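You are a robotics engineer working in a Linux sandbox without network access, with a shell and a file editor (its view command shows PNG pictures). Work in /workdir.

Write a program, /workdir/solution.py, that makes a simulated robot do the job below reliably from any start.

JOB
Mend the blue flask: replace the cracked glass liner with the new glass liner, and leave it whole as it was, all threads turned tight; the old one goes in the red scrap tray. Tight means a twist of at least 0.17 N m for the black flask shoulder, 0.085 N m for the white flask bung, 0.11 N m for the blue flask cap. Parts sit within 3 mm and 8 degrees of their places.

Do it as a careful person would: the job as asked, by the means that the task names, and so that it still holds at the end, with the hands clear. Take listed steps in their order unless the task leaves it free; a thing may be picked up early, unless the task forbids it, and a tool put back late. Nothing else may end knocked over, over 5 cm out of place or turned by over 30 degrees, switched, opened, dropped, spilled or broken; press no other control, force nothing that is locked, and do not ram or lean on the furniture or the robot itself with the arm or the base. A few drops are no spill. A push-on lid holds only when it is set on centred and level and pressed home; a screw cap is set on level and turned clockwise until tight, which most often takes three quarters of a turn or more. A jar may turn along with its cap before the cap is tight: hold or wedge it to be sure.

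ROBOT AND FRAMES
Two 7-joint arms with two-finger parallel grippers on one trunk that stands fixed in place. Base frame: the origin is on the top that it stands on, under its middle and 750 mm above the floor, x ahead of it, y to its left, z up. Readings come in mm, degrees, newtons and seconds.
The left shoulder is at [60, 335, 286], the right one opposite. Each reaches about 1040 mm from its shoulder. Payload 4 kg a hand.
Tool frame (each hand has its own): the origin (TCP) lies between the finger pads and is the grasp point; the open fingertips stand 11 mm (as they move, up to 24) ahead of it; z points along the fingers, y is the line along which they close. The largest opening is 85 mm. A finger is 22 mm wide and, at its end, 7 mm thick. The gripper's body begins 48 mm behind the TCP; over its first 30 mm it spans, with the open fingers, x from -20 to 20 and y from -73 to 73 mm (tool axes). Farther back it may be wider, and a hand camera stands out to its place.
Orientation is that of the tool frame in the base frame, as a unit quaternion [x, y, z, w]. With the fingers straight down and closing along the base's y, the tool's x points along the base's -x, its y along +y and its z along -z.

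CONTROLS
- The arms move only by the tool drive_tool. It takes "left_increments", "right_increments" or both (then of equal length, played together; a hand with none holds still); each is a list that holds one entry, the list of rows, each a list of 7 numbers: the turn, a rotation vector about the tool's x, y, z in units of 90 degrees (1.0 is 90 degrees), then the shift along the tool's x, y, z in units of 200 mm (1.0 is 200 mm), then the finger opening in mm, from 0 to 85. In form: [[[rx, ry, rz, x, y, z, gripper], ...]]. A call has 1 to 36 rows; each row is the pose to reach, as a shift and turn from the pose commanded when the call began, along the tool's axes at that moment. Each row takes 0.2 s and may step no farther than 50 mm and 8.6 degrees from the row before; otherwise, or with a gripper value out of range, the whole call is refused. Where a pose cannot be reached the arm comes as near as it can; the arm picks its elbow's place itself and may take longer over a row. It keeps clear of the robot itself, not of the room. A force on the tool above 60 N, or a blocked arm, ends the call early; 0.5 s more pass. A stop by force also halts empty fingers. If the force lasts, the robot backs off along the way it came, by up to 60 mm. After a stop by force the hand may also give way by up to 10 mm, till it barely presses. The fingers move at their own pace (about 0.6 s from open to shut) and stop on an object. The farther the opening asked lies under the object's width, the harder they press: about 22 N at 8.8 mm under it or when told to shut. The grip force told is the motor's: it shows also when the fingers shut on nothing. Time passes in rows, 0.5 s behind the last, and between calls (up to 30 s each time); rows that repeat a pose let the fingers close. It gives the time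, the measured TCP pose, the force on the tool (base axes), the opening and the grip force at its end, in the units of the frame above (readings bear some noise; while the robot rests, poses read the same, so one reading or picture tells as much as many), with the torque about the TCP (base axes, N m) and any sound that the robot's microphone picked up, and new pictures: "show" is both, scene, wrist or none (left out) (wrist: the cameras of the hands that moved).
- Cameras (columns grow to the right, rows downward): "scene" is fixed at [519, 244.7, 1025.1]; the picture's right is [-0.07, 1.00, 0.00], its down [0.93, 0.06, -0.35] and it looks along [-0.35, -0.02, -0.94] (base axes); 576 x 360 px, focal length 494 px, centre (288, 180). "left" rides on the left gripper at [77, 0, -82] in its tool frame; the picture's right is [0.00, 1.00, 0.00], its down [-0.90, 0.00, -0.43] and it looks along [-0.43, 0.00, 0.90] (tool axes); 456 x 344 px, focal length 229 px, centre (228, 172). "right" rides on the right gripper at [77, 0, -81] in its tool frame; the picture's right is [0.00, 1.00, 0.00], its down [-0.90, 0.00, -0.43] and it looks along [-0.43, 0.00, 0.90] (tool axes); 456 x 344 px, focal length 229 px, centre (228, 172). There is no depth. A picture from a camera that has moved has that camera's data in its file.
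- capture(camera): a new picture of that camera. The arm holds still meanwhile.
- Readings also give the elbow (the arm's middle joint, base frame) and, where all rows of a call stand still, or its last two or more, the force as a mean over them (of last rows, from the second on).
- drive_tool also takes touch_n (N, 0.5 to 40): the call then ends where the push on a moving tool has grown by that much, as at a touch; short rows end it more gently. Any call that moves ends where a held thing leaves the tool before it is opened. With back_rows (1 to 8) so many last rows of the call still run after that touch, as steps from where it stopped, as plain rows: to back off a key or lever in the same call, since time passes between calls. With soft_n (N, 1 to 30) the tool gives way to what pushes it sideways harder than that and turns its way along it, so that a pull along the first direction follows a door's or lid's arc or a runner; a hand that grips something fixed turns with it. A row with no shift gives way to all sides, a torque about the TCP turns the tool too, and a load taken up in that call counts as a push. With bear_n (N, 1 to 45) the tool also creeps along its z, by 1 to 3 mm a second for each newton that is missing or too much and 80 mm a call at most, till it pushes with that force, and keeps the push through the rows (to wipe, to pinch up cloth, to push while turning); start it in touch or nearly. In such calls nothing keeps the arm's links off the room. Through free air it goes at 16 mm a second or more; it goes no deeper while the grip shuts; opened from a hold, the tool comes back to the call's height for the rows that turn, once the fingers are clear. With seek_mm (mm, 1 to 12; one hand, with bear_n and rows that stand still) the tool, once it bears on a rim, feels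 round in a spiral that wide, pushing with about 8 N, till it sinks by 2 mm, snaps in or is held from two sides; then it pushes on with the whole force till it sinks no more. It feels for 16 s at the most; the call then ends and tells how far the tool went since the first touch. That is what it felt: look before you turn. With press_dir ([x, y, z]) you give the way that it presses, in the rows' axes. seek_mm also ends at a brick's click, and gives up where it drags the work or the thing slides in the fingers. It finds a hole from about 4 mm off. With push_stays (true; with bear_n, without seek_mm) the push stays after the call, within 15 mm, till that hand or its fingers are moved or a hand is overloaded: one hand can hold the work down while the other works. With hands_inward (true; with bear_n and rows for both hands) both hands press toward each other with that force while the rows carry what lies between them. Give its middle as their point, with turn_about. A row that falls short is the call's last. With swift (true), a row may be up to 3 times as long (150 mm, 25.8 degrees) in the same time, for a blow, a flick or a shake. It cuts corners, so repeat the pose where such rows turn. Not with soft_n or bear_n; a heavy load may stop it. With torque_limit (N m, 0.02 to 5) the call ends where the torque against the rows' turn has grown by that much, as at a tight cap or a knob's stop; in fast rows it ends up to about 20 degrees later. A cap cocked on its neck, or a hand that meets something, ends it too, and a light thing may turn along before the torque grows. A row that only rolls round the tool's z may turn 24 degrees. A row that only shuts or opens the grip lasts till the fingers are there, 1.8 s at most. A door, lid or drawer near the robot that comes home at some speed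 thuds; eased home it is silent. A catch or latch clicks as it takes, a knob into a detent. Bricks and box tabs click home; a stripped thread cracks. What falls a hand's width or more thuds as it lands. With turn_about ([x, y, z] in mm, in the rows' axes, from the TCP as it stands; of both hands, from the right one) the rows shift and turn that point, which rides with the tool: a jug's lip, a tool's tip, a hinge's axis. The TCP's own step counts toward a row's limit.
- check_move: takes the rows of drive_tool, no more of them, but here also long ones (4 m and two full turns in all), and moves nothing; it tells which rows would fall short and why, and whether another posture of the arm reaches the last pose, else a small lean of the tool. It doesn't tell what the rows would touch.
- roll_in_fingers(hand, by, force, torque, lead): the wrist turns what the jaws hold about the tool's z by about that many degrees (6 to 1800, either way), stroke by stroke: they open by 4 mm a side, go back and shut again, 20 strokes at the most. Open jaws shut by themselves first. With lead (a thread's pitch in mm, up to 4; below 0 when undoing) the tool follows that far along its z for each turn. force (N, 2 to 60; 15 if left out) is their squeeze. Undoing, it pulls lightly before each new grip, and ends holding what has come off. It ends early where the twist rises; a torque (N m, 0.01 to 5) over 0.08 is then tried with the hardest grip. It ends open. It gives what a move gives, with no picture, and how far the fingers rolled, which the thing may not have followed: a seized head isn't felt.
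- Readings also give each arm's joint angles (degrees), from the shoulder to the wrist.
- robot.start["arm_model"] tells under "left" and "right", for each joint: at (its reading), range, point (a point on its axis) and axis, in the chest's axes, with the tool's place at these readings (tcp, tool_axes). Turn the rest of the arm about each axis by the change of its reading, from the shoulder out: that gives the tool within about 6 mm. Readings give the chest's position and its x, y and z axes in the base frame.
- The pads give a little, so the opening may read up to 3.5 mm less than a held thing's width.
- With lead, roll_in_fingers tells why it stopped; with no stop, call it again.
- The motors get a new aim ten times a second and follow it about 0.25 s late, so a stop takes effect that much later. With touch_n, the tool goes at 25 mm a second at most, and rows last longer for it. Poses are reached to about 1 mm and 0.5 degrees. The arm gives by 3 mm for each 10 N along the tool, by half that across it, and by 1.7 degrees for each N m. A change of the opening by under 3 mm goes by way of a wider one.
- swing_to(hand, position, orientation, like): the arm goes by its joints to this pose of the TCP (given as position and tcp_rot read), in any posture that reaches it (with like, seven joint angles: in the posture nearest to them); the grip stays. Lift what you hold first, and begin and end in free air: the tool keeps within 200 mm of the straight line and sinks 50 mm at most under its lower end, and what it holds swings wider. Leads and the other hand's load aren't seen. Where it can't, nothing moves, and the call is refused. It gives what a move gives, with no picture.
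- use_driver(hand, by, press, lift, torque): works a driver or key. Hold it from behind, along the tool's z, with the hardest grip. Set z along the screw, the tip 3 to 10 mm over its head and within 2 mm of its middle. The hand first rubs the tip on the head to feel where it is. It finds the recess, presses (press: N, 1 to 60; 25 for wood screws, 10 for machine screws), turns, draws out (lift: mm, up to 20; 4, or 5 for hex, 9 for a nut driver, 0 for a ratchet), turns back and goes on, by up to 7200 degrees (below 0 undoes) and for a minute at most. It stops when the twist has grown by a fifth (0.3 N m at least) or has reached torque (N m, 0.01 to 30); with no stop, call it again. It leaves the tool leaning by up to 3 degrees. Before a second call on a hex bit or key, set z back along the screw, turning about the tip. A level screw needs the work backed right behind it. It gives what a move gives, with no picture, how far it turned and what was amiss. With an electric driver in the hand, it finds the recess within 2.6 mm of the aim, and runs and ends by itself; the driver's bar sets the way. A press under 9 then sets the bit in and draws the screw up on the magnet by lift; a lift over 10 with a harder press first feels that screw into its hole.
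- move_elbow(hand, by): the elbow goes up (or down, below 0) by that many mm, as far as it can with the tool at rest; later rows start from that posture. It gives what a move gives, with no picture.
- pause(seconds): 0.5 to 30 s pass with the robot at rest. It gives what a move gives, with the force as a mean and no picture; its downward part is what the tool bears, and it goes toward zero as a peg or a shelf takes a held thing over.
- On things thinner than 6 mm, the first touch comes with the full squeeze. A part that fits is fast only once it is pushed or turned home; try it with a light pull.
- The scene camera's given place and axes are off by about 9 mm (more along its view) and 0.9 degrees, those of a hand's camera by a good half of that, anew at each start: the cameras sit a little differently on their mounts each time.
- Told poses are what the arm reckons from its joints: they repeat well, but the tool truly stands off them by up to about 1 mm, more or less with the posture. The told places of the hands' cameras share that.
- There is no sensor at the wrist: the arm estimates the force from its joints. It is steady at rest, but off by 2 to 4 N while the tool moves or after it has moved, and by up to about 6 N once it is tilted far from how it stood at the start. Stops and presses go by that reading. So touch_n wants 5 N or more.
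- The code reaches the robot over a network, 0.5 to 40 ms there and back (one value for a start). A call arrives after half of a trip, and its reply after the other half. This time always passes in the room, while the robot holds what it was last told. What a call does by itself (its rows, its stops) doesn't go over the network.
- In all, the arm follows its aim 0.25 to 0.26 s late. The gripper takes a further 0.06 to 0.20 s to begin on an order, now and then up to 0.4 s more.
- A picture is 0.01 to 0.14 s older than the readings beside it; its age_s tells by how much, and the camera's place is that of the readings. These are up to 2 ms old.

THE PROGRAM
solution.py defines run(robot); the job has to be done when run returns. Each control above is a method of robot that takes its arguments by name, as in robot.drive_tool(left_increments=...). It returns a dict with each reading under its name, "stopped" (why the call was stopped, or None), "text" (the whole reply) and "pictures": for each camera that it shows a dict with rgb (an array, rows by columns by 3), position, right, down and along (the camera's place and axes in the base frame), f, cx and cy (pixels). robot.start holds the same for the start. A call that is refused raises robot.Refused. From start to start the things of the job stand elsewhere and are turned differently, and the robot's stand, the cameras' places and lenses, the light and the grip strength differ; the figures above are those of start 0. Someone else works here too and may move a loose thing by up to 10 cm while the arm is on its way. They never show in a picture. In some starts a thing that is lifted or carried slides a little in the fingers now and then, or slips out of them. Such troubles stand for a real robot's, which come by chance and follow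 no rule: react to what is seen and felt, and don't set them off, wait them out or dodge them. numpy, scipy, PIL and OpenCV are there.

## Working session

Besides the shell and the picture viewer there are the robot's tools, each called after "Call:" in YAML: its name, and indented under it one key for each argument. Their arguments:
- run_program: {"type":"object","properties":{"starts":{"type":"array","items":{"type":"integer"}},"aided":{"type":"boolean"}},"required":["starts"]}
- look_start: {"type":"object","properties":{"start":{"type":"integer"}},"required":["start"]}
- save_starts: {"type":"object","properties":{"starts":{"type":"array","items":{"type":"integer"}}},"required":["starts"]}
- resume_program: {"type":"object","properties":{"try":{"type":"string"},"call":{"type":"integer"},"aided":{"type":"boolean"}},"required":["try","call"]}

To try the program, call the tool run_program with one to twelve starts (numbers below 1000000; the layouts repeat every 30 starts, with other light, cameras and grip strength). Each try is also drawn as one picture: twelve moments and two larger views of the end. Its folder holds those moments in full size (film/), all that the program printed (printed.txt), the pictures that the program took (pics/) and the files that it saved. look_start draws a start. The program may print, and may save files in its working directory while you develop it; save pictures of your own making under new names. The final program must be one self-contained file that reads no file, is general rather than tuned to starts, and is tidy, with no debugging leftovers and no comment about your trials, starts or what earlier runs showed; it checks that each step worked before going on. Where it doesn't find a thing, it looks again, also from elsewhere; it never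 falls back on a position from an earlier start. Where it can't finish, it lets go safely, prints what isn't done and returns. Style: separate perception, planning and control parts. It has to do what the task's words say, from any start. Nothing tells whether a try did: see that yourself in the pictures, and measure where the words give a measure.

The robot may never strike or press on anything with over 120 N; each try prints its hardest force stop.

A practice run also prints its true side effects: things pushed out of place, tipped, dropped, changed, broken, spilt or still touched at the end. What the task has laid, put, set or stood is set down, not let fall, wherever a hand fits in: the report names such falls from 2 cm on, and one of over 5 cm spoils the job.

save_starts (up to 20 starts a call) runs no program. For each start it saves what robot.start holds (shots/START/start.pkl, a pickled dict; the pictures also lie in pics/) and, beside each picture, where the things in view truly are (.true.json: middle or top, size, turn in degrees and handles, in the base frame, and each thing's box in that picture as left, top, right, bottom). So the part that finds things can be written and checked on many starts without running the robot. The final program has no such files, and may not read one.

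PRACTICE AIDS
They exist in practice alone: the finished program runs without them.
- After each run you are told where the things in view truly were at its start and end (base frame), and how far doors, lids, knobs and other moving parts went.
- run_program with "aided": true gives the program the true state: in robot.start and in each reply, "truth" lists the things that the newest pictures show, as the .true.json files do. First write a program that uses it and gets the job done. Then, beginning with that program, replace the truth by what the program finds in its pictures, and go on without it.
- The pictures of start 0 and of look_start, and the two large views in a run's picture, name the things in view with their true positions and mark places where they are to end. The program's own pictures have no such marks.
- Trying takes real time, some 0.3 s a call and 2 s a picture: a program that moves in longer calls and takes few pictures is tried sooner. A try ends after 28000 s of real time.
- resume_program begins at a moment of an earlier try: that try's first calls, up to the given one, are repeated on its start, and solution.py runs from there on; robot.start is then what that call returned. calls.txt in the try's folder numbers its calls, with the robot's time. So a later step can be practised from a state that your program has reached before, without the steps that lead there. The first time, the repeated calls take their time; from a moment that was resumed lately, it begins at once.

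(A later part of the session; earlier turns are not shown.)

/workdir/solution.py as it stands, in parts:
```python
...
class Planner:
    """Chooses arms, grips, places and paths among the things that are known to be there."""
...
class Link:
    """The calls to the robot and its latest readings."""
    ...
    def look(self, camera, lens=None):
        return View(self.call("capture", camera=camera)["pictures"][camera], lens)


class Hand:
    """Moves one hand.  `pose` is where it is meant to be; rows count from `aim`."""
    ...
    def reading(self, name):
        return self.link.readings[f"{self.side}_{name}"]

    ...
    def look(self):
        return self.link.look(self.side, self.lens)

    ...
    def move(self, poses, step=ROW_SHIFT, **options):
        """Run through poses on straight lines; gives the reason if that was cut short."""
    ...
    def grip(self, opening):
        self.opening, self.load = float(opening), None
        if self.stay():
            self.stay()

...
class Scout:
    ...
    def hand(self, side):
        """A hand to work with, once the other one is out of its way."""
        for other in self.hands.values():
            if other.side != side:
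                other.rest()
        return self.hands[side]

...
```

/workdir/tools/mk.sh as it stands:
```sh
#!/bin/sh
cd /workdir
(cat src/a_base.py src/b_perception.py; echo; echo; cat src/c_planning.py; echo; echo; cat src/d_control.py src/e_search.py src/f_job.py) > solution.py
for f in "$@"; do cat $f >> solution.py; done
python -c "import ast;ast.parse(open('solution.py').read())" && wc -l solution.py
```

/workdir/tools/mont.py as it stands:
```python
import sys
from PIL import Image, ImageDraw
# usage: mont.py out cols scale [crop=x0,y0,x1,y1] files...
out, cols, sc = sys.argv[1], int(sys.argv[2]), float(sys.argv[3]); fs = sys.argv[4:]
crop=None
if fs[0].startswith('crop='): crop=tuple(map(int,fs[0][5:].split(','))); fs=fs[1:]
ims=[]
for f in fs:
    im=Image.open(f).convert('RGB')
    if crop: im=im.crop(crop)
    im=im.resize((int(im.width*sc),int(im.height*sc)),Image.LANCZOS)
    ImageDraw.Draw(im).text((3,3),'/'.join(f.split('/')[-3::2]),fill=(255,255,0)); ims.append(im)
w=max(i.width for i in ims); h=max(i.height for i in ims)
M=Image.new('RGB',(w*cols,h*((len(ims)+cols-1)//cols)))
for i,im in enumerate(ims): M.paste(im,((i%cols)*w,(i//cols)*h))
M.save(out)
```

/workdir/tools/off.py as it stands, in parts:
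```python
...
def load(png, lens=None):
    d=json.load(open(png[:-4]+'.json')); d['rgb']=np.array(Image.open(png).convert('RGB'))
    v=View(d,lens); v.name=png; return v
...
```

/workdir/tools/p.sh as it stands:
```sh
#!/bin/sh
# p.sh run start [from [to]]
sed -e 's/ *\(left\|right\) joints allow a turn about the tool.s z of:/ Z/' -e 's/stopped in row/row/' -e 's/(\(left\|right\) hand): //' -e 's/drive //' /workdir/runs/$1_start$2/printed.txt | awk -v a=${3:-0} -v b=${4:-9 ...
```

```bash
cd /workdir && grep -n "STEP" runs/035_start8/printed.txt; W=230 tools/p.sh 035 8 | sed -n '/STEP take the buffer/,$p'
```

```text
1:STEP find the things
18:STEP take the top off
71:STEP take the upper rings off
83:STEP take the buffer ring off
100:STEP put the cracked liner in the scrap tray
115:STEP put the new liner in
140:STEP put the buffer ring back
168:STEP put the upper rings back
187:STEP put the top back
209:STEP screw the top tight
STEP take the buffer ring off
#80 [166.9] l n=1  p=[288.3, 580.1, 235.0] yaw=-243 tilt=0.3 F=[-1.3, 2.5, 1.7] w=46.4  
#81 [172.6] l n=26  p=[176.7, 650.8, 234.7] yaw=-110 tilt=0.3 F=[-0.4, 0.7, 2.2] w=46.4  
#82 [173.3] l n=1  p=[176.2, 650.5, 215.3] yaw=-110 tilt=0.3 F=[0.8, 0.2, 1.9] w=46.4  
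#83 [174.1] l n=1  p=[176.2, 650.4, 215.5] yaw=-110 tilt=0.2 F=[0.7, 0.7, 1.3] w=46.4  
#84 [175.0] l n=2  p=[175.4, 649.7, 214.5] yaw=-110 tilt=0.3 F=[-0.6, 1.0, 1.3] w=46.4  
#85 [177.9] l n=12 {'touch_n': 7.0} p=[175.5, 649.8, 159.0] yaw=-110 tilt=0.3 F=[-0.2, 2.3, 1.6] w=46.4  
#86 [179.3] l n=1  p=[175.7, 650.1, 160.1] yaw=-110 tilt=0.2 F=[-0.3, 1.1, 4.8] w=40.3  
#87 [180.2] l n=2  p=[175.7, 649.3, 177.7] yaw=-110 tilt=0.3 F=[-0.7, 1.4, 0.6] w=40.3  
#88 [181.1] l n=2  p=[174.7, 650.0, 190.5] yaw=-110 tilt=0.3 F=[-0.9, 2.3, -1.0] w=37.6  
#89 [182.2] l n=1  p=[175.6, 649.8, 191.5] yaw=-110 tilt=0.1 F=[-1.2, 1.9, 3.4] w=18.5  
#90 [183.1] l n=2  p=[175.7, 649.6, 214.7] yaw=-110 tilt=0.3 F=[-1.8, 0.4, -0.8] w=18.5  
#91 look left new:[58,685,75]y60t0 green:[175,649,194]y105t0 yellow:[288,580,5]y-28t0 orange:[288,580,16]y-28t0 shoulder:[273,734,26]y51t0 cap:[273,734,51]y51t0 cracked:[175,650,91]y105t0 case:[175,650,69]y104t0 tray:[270,355,18]y
#92 [187.9] l n=21  p=[216.9, 818.4, 75.3] yaw=-58 tilt=0.1 F=[-0.9, 0.1, 2.0] w=18.5  
#93 [191.4] l n=14 {'touch_n': 7.0} p=[216.6, 817.6, 25.6] yaw=-58 tilt=0.1 F=[-1.0, 0.9, 2.7] w=18.5 STOP the force on the tool changed by as much 
#94 [192.5] l n=1  p=[216.6, 817.6, 25.5] yaw=-58 tilt=0.1 F=[-1.2, 1.1, 2.2] w=55.6  
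#95 [194.2] l n=6  p=[217.6, 817.5, 235.8] yaw=-58 tilt=0.1 F=[-1.7, 2.0, -0.9] w=55.6  
STEP put the cracked liner in the scrap tray
#96 [195.1] l n=1  p=[218.4, 817.6, 235.2] yaw=-58 tilt=0.1 F=[-1.0, 2.2, 0.2] w=55.6  
#97 [199.3] l n=18  p=[176.0, 649.6, 235.3] yaw=-110 tilt=0.3 F=[-0.6, 3.0, 1.4] w=55.6  
#98 [200.0] l n=1  p=[175.8, 649.8, 214.3] yaw=-110 tilt=0.2 F=[-1.5, 1.0, 2.1] w=55.6  
#99 [202.5] l n=10 {'touch_n': 7.0} p=[176.2, 649.6, 166.4] yaw=-110 tilt=0.1 F=[-0.3, 2.0, 2.4] w=55.6  
#100 [203.2] l n=1  p=[176.2, 649.5, 166.8] yaw=-110 tilt=0.1 F=[-1.0, 1.8, 2.3] w=55.6  
#101 [204.1] l n=2  p=[176.2, 649.6, 166.8] yaw=-110 tilt=0.1 F=[-0.8, 1.8, 2.3] w=55.6  
#102 [205.0] l n=2  p=[174.9, 649.6, 167.0] yaw=-110 tilt=0.1 F=[-0.4, 0.5, 1.4] w=55.6  
#103 [206.7] l n=1  p=[174.8, 649.6, 167.0] yaw=-110 tilt=0.3 F=[-0.2, 1.0, 1.5] w=34.0  
#104 [210.0] l n=14  p=[174.9, 649.9, 330.6] yaw=-110 tilt=0.2 F=[-2.9, 1.3, -0.3] w=34.0  
#105 [215.7] l n=26  p=[265.6, 358.2, 205.8] yaw=-212 tilt=0.2 F=[-1.1, 2.3, 0.3] w=34.0  
#106 [219.2] l n=14 {'touch_n': 7.0} p=[266.0, 359.2, 155.2] yaw=-212 tilt=0.3 F=[-3.6, 1.4, 2.6] w=34.0 STOP the force on the tool changed by as much 
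#107 [220.3] l n=1  p=[266.0, 359.2, 155.1] yaw=-212 tilt=0.3 F=[-2.9, 2.3, 1.2] w=56.5  
#108 [221.2] l n=2  p=[267.2, 358.5, 234.7] yaw=-212 tilt=0.0 F=[-2.0, 2.6, -0.6] w=56.5  
#109 look left new:[58,685,75]y60t0 green:[216,818,5]y158t0 yellow:[288,580,5]y-28t0 orange:[288,580,16]y-28t0 shoulder:[273,734,26]y51t0 cap:[273,734,51]y51t0 cracked:[266,359,79]y3t0 tray:[270,355,18]y115t0 case:[175,650,69]y104
STEP put the new liner in
#110 [222.2] l n=1  p=[267.2, 358.5, 234.5] yaw=-212 tilt=0.3 F=[-1.8, 1.4, 0.6] w=56.5  
#111 [227.2] l n=22  p=[58.5, 682.0, 235.6] yaw=-210 tilt=0.1 F=[-1.2, 1.2, 1.7] w=56.5  
#112 look left new:[58,685,75]y60t0 green:[216,818,5]y158t0 shoulder:[273,734,26]y51t0 cap:[273,734,51]y51t0 case:[175,650,69]y104t0
#113 [228.2] l n=2  p=[58.8, 683.2, 195.0] yaw=-210 tilt=0.2 F=[-0.4, 2.4, 3.0] w=56.5  
#114 look left new:[58,685,75]y60t0 green:[216,818,5]y158t0 shoulder:[273,734,26]y51t0 cap:[273,734,51]y51t0 case:[175,650,69]y104t0 tray:[270,355,18]y115t0
#115 [229.1] l n=1  p=[58.9, 683.2, 195.2] yaw=-210 tilt=0.1 F=[-0.8, 2.2, 2.8] w=56.5  
#116 [231.4] l n=9 {'touch_n': 7.0} p=[58.8, 684.0, 151.8] yaw=-210 tilt=0.1 F=[-0.2, 1.2, 2.4] w=56.5  
#117 [233.0] l n=1  p=[58.7, 684.1, 151.6] yaw=-210 tilt=0.1 F=[-0.7, 0.5, 2.7] w=34.0  
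#118 [234.1] l n=3  p=[58.9, 683.5, 181.6] yaw=-210 tilt=0.1 F=[-2.2, 0.7, -0.6] w=34.0  
#119 [239.6] l n=25  p=[176.2, 648.8, 330.5] yaw=-110 tilt=0.4 F=[-1.4, 1.5, -0.6] w=34.0  
#120 [240.5] l n=1  p=[176.2, 648.9, 292.7] yaw=-110 tilt=0.4 F=[-2.3, 1.1, 0.2] w=34.0  
#121 [241.2] l n=1  p=[176.2, 649.0, 292.9] yaw=-110 tilt=0.4 F=[-2.2, 0.8, 0.2] w=34.0  
#122 [242.1] l n=2  p=[175.1, 649.3, 293.5] yaw=-110 tilt=0.2 F=[-1.2, 0.8, -0.6] w=34.0  
#123 [243.0] l n=2  p=[175.4, 648.9, 292.8] yaw=-110 tilt=0.2 F=[-1.1, 0.6, 0.4] w=34.0  
#124 look left new:[175,648,217]y160t0 yellow:[288,580,5]y-28t0 orange:[288,580,16]y-28t0 shoulder:[273,734,26]y51t0 cap:[273,734,51]y51t0 cracked:[266,359,79]y3t0 case:[175,650,69]y104t0 tray:[270,355,18]y115t0
#125 [245.9] l n=26 {'touch_n': 7.0} p=[175.6, 650.3, 247.0] yaw=-110 tilt=0.3 F=[0.2, 2.1, -1.1] w=34.0 STOP the force on the tool changed by as much 
#126 [246.9] l n=2  p=[176.1, 649.2, 250.9] yaw=-110 tilt=0.1 F=[-0.9, 0.9, 0.2] w=34.0  
#127 [254.6] l n=36 {'touch_n': 7.0} p=[175.1, 648.3, 179.0] yaw=-110 tilt=0.3 F=[-1.8, 2.7, 1.2] w=34.0  
#128 [257.0] l n=8 {'touch_n': 7.0} p=[175.8, 649.5, 167.1] yaw=-110 tilt=0.3 F=[-2.5, 1.3, 2.5] w=34.0 STOP the force on the tool changed by as much 
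#129 [257.9] l n=2  p=[174.9, 648.5, 171.0] yaw=-110 tilt=0.1 F=[0.0, 1.8, -1.3] w=34.0  
#130 [259.5] l n=5 {'touch_n': 7.0} p=[174.9, 649.1, 167.3] yaw=-110 tilt=0.1 F=[-1.3, 1.6, 2.2] w=34.0 STOP the force on the tool changed by as much 
#131 [260.6] l n=1  p=[174.9, 649.1, 167.3] yaw=-110 tilt=0.1 F=[-1.4, 1.8, 0.7] w=56.5  
#132 [261.6] l n=2  p=[174.7, 648.7, 215.5] yaw=-110 tilt=0.3 F=[-1.0, 0.8, 0.4] w=56.5  
#133 look left new:[175,649,91]y160t0 yellow:[288,580,5]y-28t0 orange:[288,580,16]y-28t0 shoulder:[273,734,26]y51t0 cap:[273,734,51]y51t0 cracked:[266,359,79]y3t0 case:[175,649,69]y104t0 tray:[270,355,18]y115t0
STEP put the buffer ring back
#134 [262.4] l n=1  p=[174.6, 648.6, 214.8] yaw=-110 tilt=0.1 F=[-1.2, 1.4, 0.7] w=56.5  
#135 [266.5] l n=18  p=[216.6, 817.6, 234.5] yaw=-58 tilt=0.3 F=[-0.4, 1.0, 2.6] w=56.5  
#136 look left new:[175,649,91]y160t0 green:[216,818,5]y158t0 yellow:[288,580,5]y-28t0 orange:[288,580,16]y-28t0 shoulder:[273,734,26]y51t0 cap:[273,734,51]y51t0 case:[175,649,69]y104t0
#137 [268.1] l n=5  p=[216.9, 817.5, 54.1] yaw=-58 tilt=0.3 F=[-1.9, 0.5, 0.8] w=56.5  
#138 look left new:[175,649,91]y160t0 green:[216,818,5]y158t0 shoulder:[273,734,26]y51t0 cap:[273,734,51]y51t0 case:[175,649,69]y104t0
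#139 [268.9] l n=1  p=[216.7, 816.9, 53.9] yaw=-58 tilt=0.3 F=[-1.3, 1.0, 0.0] w=56.5  
#140 [270.6] l n=6 {'touch_n': 7.0} p=[216.5, 816.0, 25.2] yaw=-58 tilt=0.4 F=[-0.9, 1.5, 1.9] w=56.5  
#141 [272.6] l n=1  p=[217.0, 816.8, 27.2] yaw=-58 tilt=0.3 F=[-0.4, 1.2, 4.4] w=18.5  
#142 [273.7] l n=3  p=[216.5, 816.5, 55.1] yaw=-58 tilt=0.3 F=[-0.2, 1.8, -1.2] w=18.5  
#143 [278.6] l n=22  p=[175.1, 648.8, 234.5] yaw=-110 tilt=0.1 F=[-0.5, 1.9, 1.6] w=18.9  
#144 [279.4] l n=1  p=[175.1, 649.1, 200.3] yaw=-110 tilt=0.0 F=[-2.7, 2.5, 1.1] w=18.9  
#145 [280.1] l n=1  p=[175.1, 649.0, 199.8] yaw=-110 tilt=0.0 F=[-2.5, 2.6, 1.1] w=18.9  
#146 [281.0] l n=2  p=[175.7, 649.7, 199.6] yaw=-110 tilt=0.0 F=[-2.1, 1.8, 0.7] w=18.9  
#147 [281.7] l n=1  p=[176.1, 649.6, 192.9] yaw=-110 tilt=0.2 F=[-1.3, 1.2, 5.7] w=18.5  
#148 [282.4] l n=1  p=[176.1, 649.5, 192.9] yaw=-110 tilt=0.2 F=[-1.4, 1.6, 5.8] w=18.5  
#149 [283.3] l n=2  p=[176.1, 650.2, 192.7] yaw=-110 tilt=0.2 F=[-1.8, 0.5, 9.4] w=18.5  
#150 [284.2] l n=2  p=[175.6, 650.2, 192.6] yaw=-110 tilt=0.4 F=[-1.5, 0.5, 11.6] w=18.5  
#151 [285.1] l n=2  p=[175.7, 649.8, 192.2] yaw=-110 tilt=0.2 F=[-0.6, 1.4, 13.6] w=19.1  
#152 [286.7] l n=1  p=[175.7, 650.1, 192.3] yaw=-110 tilt=0.3 F=[-1.4, 1.7, 1.1] w=41.6  
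#153 look left new:[174,649,91]y164t0 green:[177,653,165]y120t37 yellow:[288,580,5]y-28t0 orange:[288,580,16]y-28t0 shoulder:[273,734,26]y51t0 cap:[273,734,51]y51t0 case:[175,649,69]y105t0 tray:[270,355,18]y115t0
#154 [287.7] l n=2 {'touch_n': 7.0} p=[174.7, 647.8, 180.0] yaw=-110 tilt=0.6 F=[-1.5, 0.9, 2.1] w=41.6  
#155 [288.6] l n=1  p=[174.7, 647.7, 179.9] yaw=-110 tilt=0.6 F=[-1.4, 0.3, 2.0] w=46.4  
#156 [289.3] l n=1  p=[174.9, 647.6, 210.1] yaw=-110 tilt=0.5 F=[-2.5, 2.5, -0.6] w=46.4  
#157 [290.0] l n=1  p=[174.7, 647.8, 209.9] yaw=-110 tilt=0.6 F=[-2.1, 2.1, 0.3] w=46.4  
#158 [290.9] l n=2  p=[175.6, 648.7, 214.4] yaw=-110 tilt=0.6 F=[-1.0, 1.7, -1.3] w=46.4  
#159 look left new:[174,649,91]y164t0 green:[177,653,164]y120t37 yellow:[288,580,5]y-28t0 orange:[288,580,16]y-28t0 shoulder:[273,734,26]y51t0 cap:[273,734,51]y51t0 cracked:[266,359,79]y3t0 case:[175,649,69]y105t0 tray:[270,355,18
green seated False
STEP put the upper rings back
#160 [292.1] l n=1  p=[176.1, 649.6, 214.6] yaw=-110 tilt=0.2 F=[-1.2, 1.3, 0.7] w=56.5  
#161 [297.8] l n=26  p=[288.2, 579.2, 234.6] yaw=-243 tilt=0.4 F=[-4.0, 1.9, 1.6] w=56.5  
#162 look left new:[174,649,91]y164t0 green:[177,653,164]y120t37 yellow:[288,580,5]y-28t0 orange:[288,580,16]y-28t0 shoulder:[273,734,26]y51t0 cap:[273,734,51]y51t0 case:[175,649,69]y105t0 tray:[270,355,18]y115t0
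#163 [299.6] l n=5  p=[287.9, 578.7, 65.4] yaw=-243 tilt=0.4 F=[-0.4, 2.8, 2.0] w=56.5  
#164 look left new:[174,649,91]y164t0 yellow:[288,580,5]y-28t0 orange:[288,580,16]y-28t0 shoulder:[273,734,26]y51t0 cap:[273,734,51]y51t0 case:[175,649,69]y105t0 tray:[270,355,18]y115t0
#165 [300.4] l n=1  p=[288.7, 578.2, 65.4] yaw=-243 tilt=0.4 F=[-2.6, 2.4, 1.7] w=56.5  
#166 [302.7] l n=9 {'touch_n': 7.0} p=[287.9, 578.0, 23.5] yaw=-243 tilt=0.4 F=[-0.6, 0.6, 1.8] w=56.5  
#167 [304.3] l n=1  p=[288.3, 578.7, 23.6] yaw=-243 tilt=0.4 F=[-2.0, 1.7, 1.3] w=40.3  
#168 [305.4] l n=3  p=[288.4, 578.4, 53.7] yaw=-243 tilt=0.4 F=[-1.6, 1.4, 0.3] w=40.3  
#169 [311.9] l n=30  p=[175.9, 649.7, 235.2] yaw=-110 tilt=0.3 F=[1.1, 1.0, 0.0] w=40.3  
#170 [312.7] l n=1  p=[175.6, 649.4, 199.9] yaw=-110 tilt=0.3 F=[-0.5, 1.0, 2.2] w=40.3  
#171 [314.0] l n=11 {'touch_n': 7.0} p=[175.5, 650.1, 194.6] yaw=-110 tilt=0.5 F=[-2.0, 1.9, 2.8] w=40.3 STOP the force on the tool changed by as much 
#172 [314.9] l n=2  p=[175.6, 648.5, 198.5] yaw=-110 tilt=0.3 F=[0.0, 1.3, 0.6] w=40.3  
#173 [316.5] l n=16 {'touch_n': 7.0} p=[175.7, 649.3, 194.5] yaw=-110 tilt=0.3 F=[-1.3, 2.1, 3.5] w=40.3 STOP the force on the tool changed by as much 
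#174 [317.4] l n=1  p=[175.6, 649.1, 194.2] yaw=-110 tilt=0.3 F=[-0.7, 1.1, 2.6] w=56.5  
#175 [318.1] l n=1  p=[175.4, 648.3, 215.1] yaw=-110 tilt=0.4 F=[-1.9, 1.5, 0.1] w=56.5  heard: thud
#176 look left new:[175,649,91]y164t0 green:[176,654,163]y120t39 yellow:[169,640,169]y114t56 orange:[63,483,6]y-139t180 shoulder:[273,734,26]y51t0 cap:[273,734,51]y51t0 cracked:[266,359,79]y3t0 case:[175,649,69]y105t0 tray:[270,35
seals 194.5 [np.False_, np.False_, np.False_]
STEP put the top back
#177 [319.2] l n=1  p=[175.5, 648.2, 214.7] yaw=-110 tilt=0.4 F=[-1.3, 1.4, 0.7] w=80.4  
#178 [323.3] l n=18  p=[273.3, 732.8, 234.6] yaw=-118 tilt=0.1 F=[-1.1, 1.0, 0.4] w=80.4  
#179 look left new:[175,649,91]y164t0 green:[176,654,163]y120t39 yellow:[169,640,169]y114t56 orange:[63,483,6]y-139t180 shoulder:[273,734,26]y51t0 cap:[273,734,51]y51t0 cracked:[266,359,79]y3t0 case:[175,649,69]y105t0 tray:[270,35
#180 [324.5] l n=3  p=[274.7, 733.1, 119.5] yaw=-118 tilt=0.1 F=[0.1, 2.0, 2.7] w=80.4  
#181 [325.2] l n=1  p=[274.7, 733.2, 119.6] yaw=-118 tilt=0.1 F=[-0.1, 2.0, 2.3] w=80.4  
#182 [326.1] l n=2  p=[274.4, 734.7, 119.9] yaw=-118 tilt=0.3 F=[-0.5, 0.8, 1.3] w=80.4  
#183 look left new:[175,649,91]y164t0 shoulder:[273,734,26]y51t0 cap:[273,734,51]y51t0 case:[175,649,69]y105t0 tray:[270,355,18]y115t0
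#184 [326.9] l n=1  p=[273.7, 733.3, 120.9] yaw=-118 tilt=0.3 F=[-0.5, 1.4, 1.1] w=80.4  
#185 [327.6] l n=1  p=[273.7, 733.2, 120.7] yaw=-118 tilt=0.1 F=[-0.7, 1.5, 1.2] w=80.4  
#186 [330.9] l n=14 {'touch_n': 7.0} p=[273.7, 732.6, 51.9] yaw=-118 tilt=0.1 F=[0.0, 1.5, 2.6] w=80.4  
#187 [332.5] l n=1  p=[273.6, 732.7, 52.3] yaw=-118 tilt=0.1 F=[-0.1, 2.4, 0.7] w=58.8  
#188 [333.6] l n=3  p=[273.7, 732.8, 82.4] yaw=-118 tilt=0.1 F=[-1.1, 2.4, -0.6] w=58.8  
#189 [338.6] l n=22  p=[174.9, 650.5, 251.8] yaw=-110 tilt=0.1 F=[0.1, 2.5, 0.1] w=58.8  
#190 [339.3] l n=1  p=[174.8, 650.5, 229.2] yaw=-110 tilt=0.1 F=[-1.3, 1.1, -0.7] w=58.8  
#191 [340.0] l n=1  p=[174.9, 650.2, 229.5] yaw=-110 tilt=0.1 F=[-1.3, 1.0, -1.0] w=58.8  
#192 [340.9] l n=2  p=[175.9, 649.4, 228.9] yaw=-110 tilt=0.1 F=[-0.5, 0.8, -1.0] w=58.8  
#193 [343.2] l n=15 {'touch_n': 7.0} p=[175.2, 649.4, 203.3] yaw=-110 tilt=0.3 F=[-0.9, 2.0, 2.6] w=58.8 STOP the force on the tool changed by as much 
#194 [344.1] l n=2  p=[176.5, 649.1, 207.5] yaw=-110 tilt=0.3 F=[-1.9, 2.3, 1.0] w=58.8  
#195 [345.6] l n=18 {'touch_n': 7.0} p=[176.4, 649.7, 203.6] yaw=-110 tilt=0.3 F=[-1.9, -0.2, 2.8] w=58.8 STOP the force on the tool changed by as much 
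top 203.6
#196 [346.5] l n=1  p=[176.4, 649.7, 203.5] yaw=-110 tilt=0.3 F=[-1.4, 1.2, 1.3] w=80.4  
STEP screw the top tight
#197 [347.2] l n=1  p=[176.4, 649.7, 203.6] yaw=-110 tilt=0.3 F=[-0.9, 1.1, 1.5] w=80.4  
#198 [348.8] l n=4  p=[175.7, 649.4, 211.9] yaw=-50 tilt=0.4 F=[-1.2, 1.1, 2.2] w=80.4  
#199 [349.6] l n=1  p=[175.1, 649.9, 179.5] yaw=-50 tilt=0.5 F=[-0.3, -0.1, 9.9] w=80.4  
#200 [350.3] l n=1  p=[175.4, 649.6, 179.4] yaw=-50 tilt=0.3 F=[0.1, 0.9, 10.3] w=80.4  
#201 [351.2] l n=2  p=[176.3, 650.2, 178.8] yaw=-50 tilt=0.2 F=[-0.7, -0.4, 12.8] w=80.4  
#202 [352.1] l n=2  p=[175.0, 649.8, 178.1] yaw=-50 tilt=0.2 F=[-0.5, 1.1, 16.3] w=80.8  
#203 [353.0] l n=2  p=[175.4, 650.2, 177.4] yaw=-50 tilt=0.1 F=[-0.4, 0.9, 18.1] w=80.8  
#204 [358.5] l n=1  p=[176.2, 650.5, 177.5] yaw=-50 tilt=0.0 F=[-0.1, 2.0, 16.6] w=75.2  
#205 [362.2] l n=10 {'bear_n': 7.0} p=[175.8, 649.1, 185.8] yaw=-170 tilt=0.3 F=[-2.6, 1.6, 7.8] w=67.6  
#206 [363.6] l n=1  p=[175.8, 648.7, 185.5] yaw=-169 tilt=0.3 F=[-0.7, 1.5, 0.5] w=80.4  
#207 [365.9] l n=7  p=[176.1, 648.1, 189.8] yaw=-50 tilt=0.4 F=[-0.7, 0.9, 0.9] w=80.4  
#208 [366.6] l n=1  p=[174.8, 649.6, 177.5] yaw=-50 tilt=0.3 F=[-1.5, 0.8, 4.6] w=80.4  
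#209 [367.3] l n=1  p=[174.9, 649.6, 177.5] yaw=-50 tilt=0.3 F=[-2.2, 0.7, 4.8] w=80.4  
#210 [368.2] l n=2  p=[175.4, 649.3, 177.0] yaw=-50 tilt=0.5 F=[-3.2, 1.0, 6.9] w=80.4  
#211 [369.1] l n=2  p=[175.2, 650.2, 176.5] yaw=-50 tilt=0.3 F=[-2.2, 0.3, 8.4] w=80.4  
#212 [370.0] l n=2  p=[175.5, 649.2, 176.4] yaw=-50 tilt=0.1 F=[-2.6, 2.3, 8.5] w=80.4  
#213 [371.4] l n=1  p=[175.8, 649.5, 176.5] yaw=-50 tilt=0.5 F=[-0.9, 1.0, 10.5] w=76.9  
#214 [375.1] l n=10 {'bear_n': 7.0} p=[175.8, 649.3, 176.8] yaw=-170 tilt=0.3 F=[-1.8, 0.5, 7.3] w=76.4  
#215 [377.3] l n=1  p=[175.2, 649.5, 178.4] yaw=-169 tilt=0.4 F=[0.2, 1.9, 2.3] w=80.0  
#216 [379.8] l n=7  p=[176.6, 648.8, 182.3] yaw=-50 tilt=0.1 F=[-1.7, 0.1, 2.0] w=80.0  
#217 [380.5] l n=1  p=[174.8, 649.7, 178.9] yaw=-50 tilt=0.5 F=[-0.8, -1.1, 9.9] w=80.8  
#218 [381.2] l n=1  p=[174.7, 649.7, 178.7] yaw=-50 tilt=0.5 F=[-1.2, -0.5, 10.6] w=80.8  
#219 [382.1] l n=2  p=[175.4, 649.7, 177.8] yaw=-50 tilt=0.1 F=[-1.1, -1.4, 16.3] w=81.3  
#220 [383.1] l n=2  p=[175.5, 649.3, 176.8] yaw=-50 tilt=0.2 F=[-0.5, -0.6, 21.9] w=81.3  
#221 [384.0] l n=2  p=[175.9, 649.7, 176.0] yaw=-50 tilt=0.3 F=[0.1, -1.0, 25.2] w=81.3  
#222 [389.5] l n=1  p=[175.1, 649.4, 176.1] yaw=-50 tilt=0.3 F=[-2.6, -0.4, 24.9] w=75.2  
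#223 [393.1] l n=10 {'bear_n': 7.0} p=[176.3, 650.3, 184.5] yaw=-170 tilt=0.6 F=[-1.6, 2.4, 9.2] w=67.6  
#224 [394.6] l n=1  p=[176.3, 649.9, 184.1] yaw=-170 tilt=0.5 F=[-1.6, 1.7, 1.4] w=80.4  
#225 [397.2] l n=8  p=[176.7, 648.6, 189.6] yaw=-50 tilt=0.5 F=[-1.9, 1.6, 1.5] w=80.4  
#226 [397.9] l n=1  p=[175.4, 650.5, 178.2] yaw=-50 tilt=0.3 F=[0.4, 1.6, 14.7] w=81.3  
#227 [398.6] l n=1  p=[174.7, 650.5, 178.2] yaw=-50 tilt=0.3 F=[0.9, 1.7, 14.6] w=81.3  
#228 [399.6] l n=2  p=[175.6, 649.7, 177.3] yaw=-50 tilt=0.5 F=[-1.3, 1.0, 20.7] w=81.3  
#229 [400.5] l n=2  p=[175.0, 650.1, 176.2] yaw=-50 tilt=0.2 F=[-0.7, 0.8, 25.1] w=81.7  
#230 [401.4] l n=2  p=[175.4, 650.0, 175.5] yaw=-49 tilt=0.4 F=[-0.2, 1.3, 28.4] w=81.7  
#231 [406.9] l n=1  p=[176.2, 650.7, 175.4] yaw=-50 tilt=0.1 F=[-0.2, 3.2, 30.1] w=76.0  
#232 [408.8] l n=7 {'bear_n': 40.0} p=[176.1, 650.9, 174.6] yaw=-50 tilt=0.1 F=[0.4, 2.6, 37.4] w=76.0  
#233 [410.7] l n=7 {'bear_n': 3.0} p=[176.2, 648.9, 182.0] yaw=-50 tilt=0.4 F=[-2.1, 1.8, 9.7] w=70.8  
#234 [412.1] l n=1  p=[176.5, 648.8, 182.1] yaw=-50 tilt=0.5 F=[-1.2, 1.1, 1.5] w=79.6  
#235 [413.0] l n=2  p=[176.4, 647.3, 185.6] yaw=-50 tilt=0.5 F=[-1.2, 1.3, -1.3] w=80.0  
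#236 [413.7] l n=1  p=[175.3, 650.0, 178.9] yaw=-50 tilt=0.3 F=[-1.0, 0.9, 10.1] w=80.4  
#237 [414.4] l n=1  p=[175.2, 650.0, 178.7] yaw=-50 tilt=0.3 F=[-0.8, 0.7, 9.6] w=80.4  
#238 [415.3] l n=2  p=[174.9, 650.2, 177.4] yaw=-50 tilt=0.4 F=[-0.9, 1.0, 20.4] w=80.8  
#239 [416.2] l n=2  p=[175.5, 650.3, 176.4] yaw=-50 tilt=0.1 F=[-2.5, 0.4, 25.0] w=80.8  
#240 [417.2] l n=2  p=[175.8, 649.9, 175.8] yaw=-50 tilt=0.3 F=[-0.8, 2.4, 27.7] w=80.8  
#241 [422.7] l n=1  p=[176.4, 650.8, 175.4] yaw=-50 tilt=0.5 F=[-0.5, 3.0, 27.7] w=76.4  
#242 [424.6] l n=7 {'bear_n': 40.0} p=[175.9, 651.1, 176.2] yaw=-50 tilt=0.2 F=[-0.2, 2.0, 42.2] w=76.4  
#243 [426.5] l n=7 {'bear_n': 3.0} p=[176.3, 647.8, 179.4] yaw=-50 tilt=0.5 F=[-2.1, 2.6, 3.9] w=76.4  
#244 [427.4] l n=1  p=[177.0, 647.7, 179.6] yaw=-50 tilt=0.4 F=[-1.9, 2.7, 5.5] w=80.8  
#245 [428.3] l n=2  p=[176.9, 647.4, 186.2] yaw=-50 tilt=0.5 F=[-1.6, 1.5, -1.1] w=80.4  
#246 [429.0] l n=1  p=[174.6, 650.1, 178.7] yaw=-50 tilt=0.3 F=[0.3, -0.7, 11.6] w=80.8  
#247 [429.7] l n=1  p=[174.8, 650.5, 178.3] yaw=-50 tilt=0.3 F=[-1.2, -0.8, 12.5] w=80.8  
#248 [430.6] l n=2  p=[175.4, 649.9, 177.2] yaw=-50 tilt=0.4 F=[-1.2, 1.2, 18.7] w=80.8  
#249 [431.6] l n=2  p=[175.6, 650.2, 176.5] yaw=-50 tilt=0.2 F=[-2.5, 0.4, 25.0] w=81.3  
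#250 [432.5] l n=2  p=[175.2, 649.6, 175.8] yaw=-50 tilt=0.2 F=[-1.9, 1.0, 28.0] w=81.3  
#251 [438.0] l n=1  p=[175.5, 650.6, 175.1] yaw=-50 tilt=0.1 F=[0.0, 2.8, 27.9] w=76.4  
#252 [439.9] l n=7 {'bear_n': 40.0} p=[175.8, 650.8, 176.0] yaw=-50 tilt=0.3 F=[-1.6, 1.3, 38.7] w=76.4  
FAILED screw the top tight the fingertips find no hold on the shoulder
```

```bash
cd /workdir && ls runs/035_start8/pics | head -80; sed -n 1,400p runs/035_start8/calls.txt | sed -n '125,165p' | cut -c1-150
```

```text
000_left.json
000_left.png
000_right.json
000_right.png
000_scene.json
000_scene.png
006_scene.json
006_scene.png
009_left.json
009_left.png
012_left.json
012_left.png
015_left.json
015_left.png
017_left.json
017_left.png
020_left.json
020_left.png
023_left.json
023_left.png
082_left.json
082_left.png
097_left.json
097_left.png
116_left.json
116_left.png
137_left.json
137_left.png
141_left.json
141_left.png
143_left.json
143_left.png
154_left.json
154_left.png
164_left.json
164_left.png
167_left.json
167_left.png
170_left.json
170_left.png
186_left.json
186_left.png
192_left.json
192_left.png
196_left.json
196_left.png
198_left.json
198_left.png
211_left.json
211_left.png
214_left.json
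214_left.png
218_left.json
218_left.png
125 245.9 s drive_tool
126 246.9 s drive_tool
127 254.6 s drive_tool
128 257.0 s drive_tool
129 257.9 s drive_tool
130 259.5 s drive_tool
131 260.6 s drive_tool
132 261.6 s drive_tool
133 261.6 s capture
134 262.4 s drive_tool
135 266.5 s drive_tool
136 266.5 s capture
137 268.1 s drive_tool
138 268.1 s capture
139 268.9 s drive_tool
140 270.6 s drive_tool
141 272.6 s drive_tool
142 273.7 s drive_tool
143 278.6 s drive_tool
144 279.4 s drive_tool
145 280.1 s drive_tool
146 281.0 s drive_tool
147 281.7 s drive_tool
148 282.4 s drive_tool
149 283.3 s drive_tool
150 284.2 s drive_tool
151 285.1 s drive_tool
152 286.7 s drive_tool
153 286.7 s capture
154 287.7 s drive_tool
155 288.6 s drive_tool
156 289.3 s drive_tool
157 290.0 s drive_tool
158 290.9 s drive_tool
159 290.9 s capture
160 292.1 s drive_tool
161 297.8 s drive_tool
162 297.9 s capture
163 299.6 s drive_tool
164 299.6 s capture
165 300.4 s drive_tool
```

```bash
cd /workdir && P=runs/035_start8/pics; python tools/mont.py view/m.png 2 2 $P/116_left.png $P/164_left.png $P/186_left.png $P/192_left.png; ls $P | tail -20; ls runs/035_start8/film
```

```text
164_left.json
164_left.png
167_left.json
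167_left.png
170_left.json
170_left.png
186_left.json
186_left.png
192_left.json
192_left.png
196_left.json
196_left.png
198_left.json
198_left.png
211_left.json
211_left.png
214_left.json
214_left.png
218_left.json
218_left.png
00_0s.png
01_20s.png
02_47s.png
03_74s.png
04_100s.png
05_128s.png
06_151s.png
07_193s.png
08_240s.png
09_298s.png
10_367s.png
11_440s.png
```

View /workdir/view/m.png

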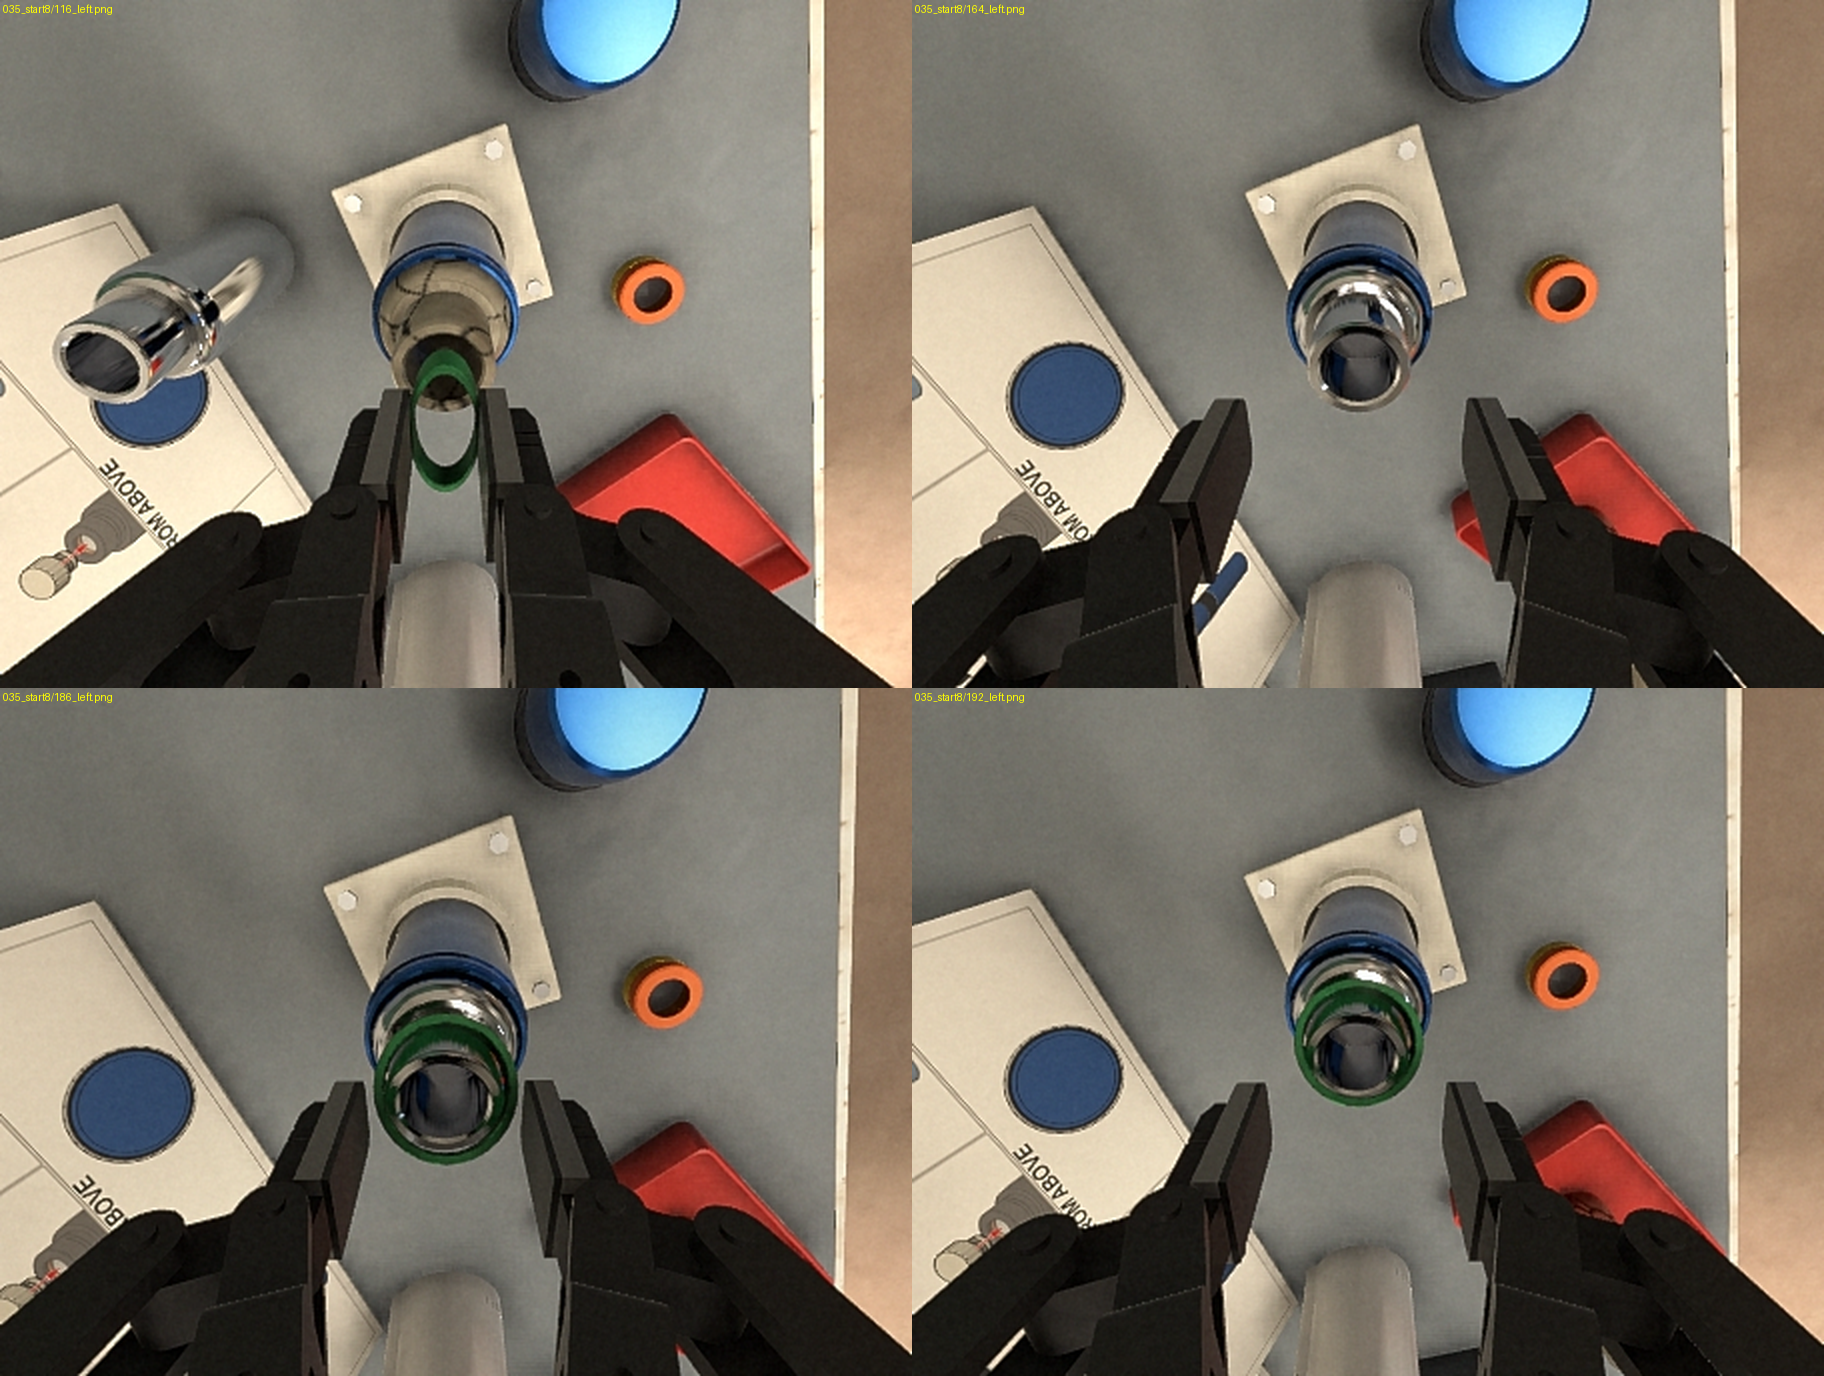

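```bash
cd /workdir && python - <<'E'
import json,glob
seen=set()
for f in glob.glob('shots/8/pics/*.true.json'):
    for t in json.load(open(f))['things']:
        if t['name'] not in seen:
            seen.add(t['name']); print({k:v for k,v in t.items() if k!='box'})
E
ls runs/035_start8; ls runs | tail -30; cat runs/035_start8/pics/186_left.json | head -40
```

```text
{'name': 'new glass liner', 'centre': [58.0, 685.0, 75.0], 'size': [53.0, 53.0, 150.0], 'yaw': 60.0, 'tilt': 0, 'foot_top_z': [0.0, 150.0]}
{'name': 'black flask shoulder', 'centre': [175.0, 650.0, 146.0], 'size': [64.0, 64.0, 52.0], 'yaw': 90.0, 'tilt': 0, 'foot_top_z': [120.0, 173.0]}
{'name': 'blue flask cap', 'centre': [175.0, 650.0, 171.0], 'size': [60.0, 60.0, 48.0], 'yaw': 90.0, 'tilt': 0, 'foot_top_z': [147.0, 195.0]}
{'name': 'scrap tray', 'top': [270.0, 355.0, 4.0], 'size': [194.0, 134.0], 'yaw': 115.0}
{'name': 'address label', 'centre': [144.0, 120.0, 75.0], 'size': [60.0, 85.0, 0.0], 'yaw': 90.0, 'tilt': 0, 'foot_top_z': [74.0, 76.0]}
{'name': 'brown mailer right inner wall', 'centre': [233.0, -19.0, 2.0], 'handles': [[233.0, 8.0, 2.0]], 'moves': 'turns', 'axis': [1.0, 0.0, 0.0], 'pivot': [233.0, -54.0, 2.0], 'now': 0.0, 'shut_open': [90.0, 0.0]}
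{'name': 'brown mailer right front ear', 'centre': [329.0, -107.0, 2.0], 'handles': [[325.0, -86.0, 2.0]], 'moves': 'turns', 'axis': [1.0, 0.0, 0.0], 'pivot': [331.0, -135.0, 2.0], 'now': -0.0, 'shut_open': [90.0, 0.0]}
{'name': 'brown mailer right wall top', 'centre': [233.0, -57.0, 2.0], 'moves': 'turns', 'axis': [1.0, 0.0, 0.0], 'pivot': [233.0, -61.0, 2.0], 'now': 0.0, 'shut_open': [90.0, 0.0]}
{'name': 'brown mailer right outer wall', 'centre': [233.0, -96.0, 2.0], 'moves': 'turns', 'axis': [1.0, 0.0, 0.0], 'pivot': [233.0, -132.0, 2.0], 'now': 0.0, 'shut_open': [90.0, 0.0]}
{'name': 'label feeder', 'centre': [104.0, 120.0, 38.0], 'size': [120.0, 118.0, 75.0], 'yaw': 90.0, 'tilt': 0, 'foot_top_z': [0.0, 75.0]}
{'name': 'blue flask case', 'centre': [175.0, 650.0, 69.0], 'size': [60.0, 60.0, 122.0], 'yaw': 90.0, 'tilt': 0, 'foot_top_z': [8.0, 130.0]}
{'name': 'brown mailer front wall', 'centre': [330.0, -230.0, 2.0], 'moves': 'turns', 'axis': [0.0, -1.0, 0.0], 'pivot': [294.0, -230.0, 2.0], 'now': 0.0, 'shut_open': [90.0, 0.0]}
{'name': 'flask leaflet', 'centre': [-104.0, 533.0, 133.0], 'size': [420.0, 193.0, 265.0], 'yaw': 89.0, 'tilt': 0, 'foot_top_z': [0.0, 265.0]}
{'name': 'brown mailer right back ear', 'centre': [137.0, -107.0, 2.0], 'handles': [[141.0, -86.0, 2.0]], 'moves': 'turns', 'axis': [1.0, 0.0, 0.0], 'pivot': [135.0, -135.0, 2.0], 'now': 0.0, 'shut_open': [90.0, 0.0]}
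{'name': 'brown mailer', 'centre': [233.0, -230.0, 2.0], 'size': [196.0, 123.0, 3.0], 'yaw': 90.0, 'tilt': 0, 'foot_top_z': [0.0, 3.0]}
calls.txt
film
film.png
pics
printed.txt
solution.py
017_start22
018_start22
019_start22
020_start22
021_start22
022_start22
023_start22
024_start22
025_start22
026_start22
027_start22
028_start22
029_start22
030_start0
030_start1
030_start16
030_start20
031_start0
031_start20
032_start0
032_start20
033_start0
033_start22
033_start8
034_start0
034_start22
034_start8
035_start0
035_start22
035_start8
{"position": [202.3, 722.0, 274.7], "right": [0.9414, -0.3373, -0.0034], "down": [-0.303, -0.8501, 0.4306], "along": [-0.1482, -0.4044, -0.9025], "f": 229.3, "cx": 228.0, "cy": 172.0, "age_s": 0.037}
```

```bash
cd /workdir && mkdir -p exp && cat > tools/mkexp.sh <<'E'
#!/bin/sh
# mkexp.sh expfile start : solution = src + log + arm model + experiment
cd /workdir
tools/mk.sh tools/log.py >/dev/null
python - "$2" >> solution.py <<'P'
import pickle,sys
s=pickle.load(open(f'/workdir/shots/{int(sys.argv[1])%30}/start.pkl','rb'))
import numpy as np
def pl(o):
    if isinstance(o,dict): return {k:pl(v) for k,v in o.items()}
    if isinstance(o,(list,tuple,np.ndarray)): return [pl(v) for v in o]
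    return o.item() if hasattr(o,'item') else o
print('ARM0 =',pl({'arm_model':s['arm_model'],'chest position':s['chest position']}))
P
cat $1 >> solution.py
E
chmod +x tools/mkexp.sh
cat > exp/e1.py <<'E'
def run(robot):
    print(list(robot.start.keys()))
    link = Link(robot); planner = Planner(ARM0); hand = Hand(link, planner, 'left'); hand.opening = 56.0
    p = hand.pose
    for o in (36, 37, 38, 39, 40):
        hand.grip(o); print('opening', o, hand.reading('grip_width'), hand.reading('grasp_force'))
        hand.move([p._replace(point=p.point + (0, 0, 10))], 5.0)
        hand.look()
        hand.move([p._replace(point=p.point + (0, 0, 0.5))], 5.0)
        hand.grip(56.0)
    print([t for t in link.readings['truth'] if 'green' in t['name'] or 'yellow' in t['name'] or 'orange' in t['name']])
E
tools/mkexp.sh exp/e1.py 8
```

```text
(no output)
```

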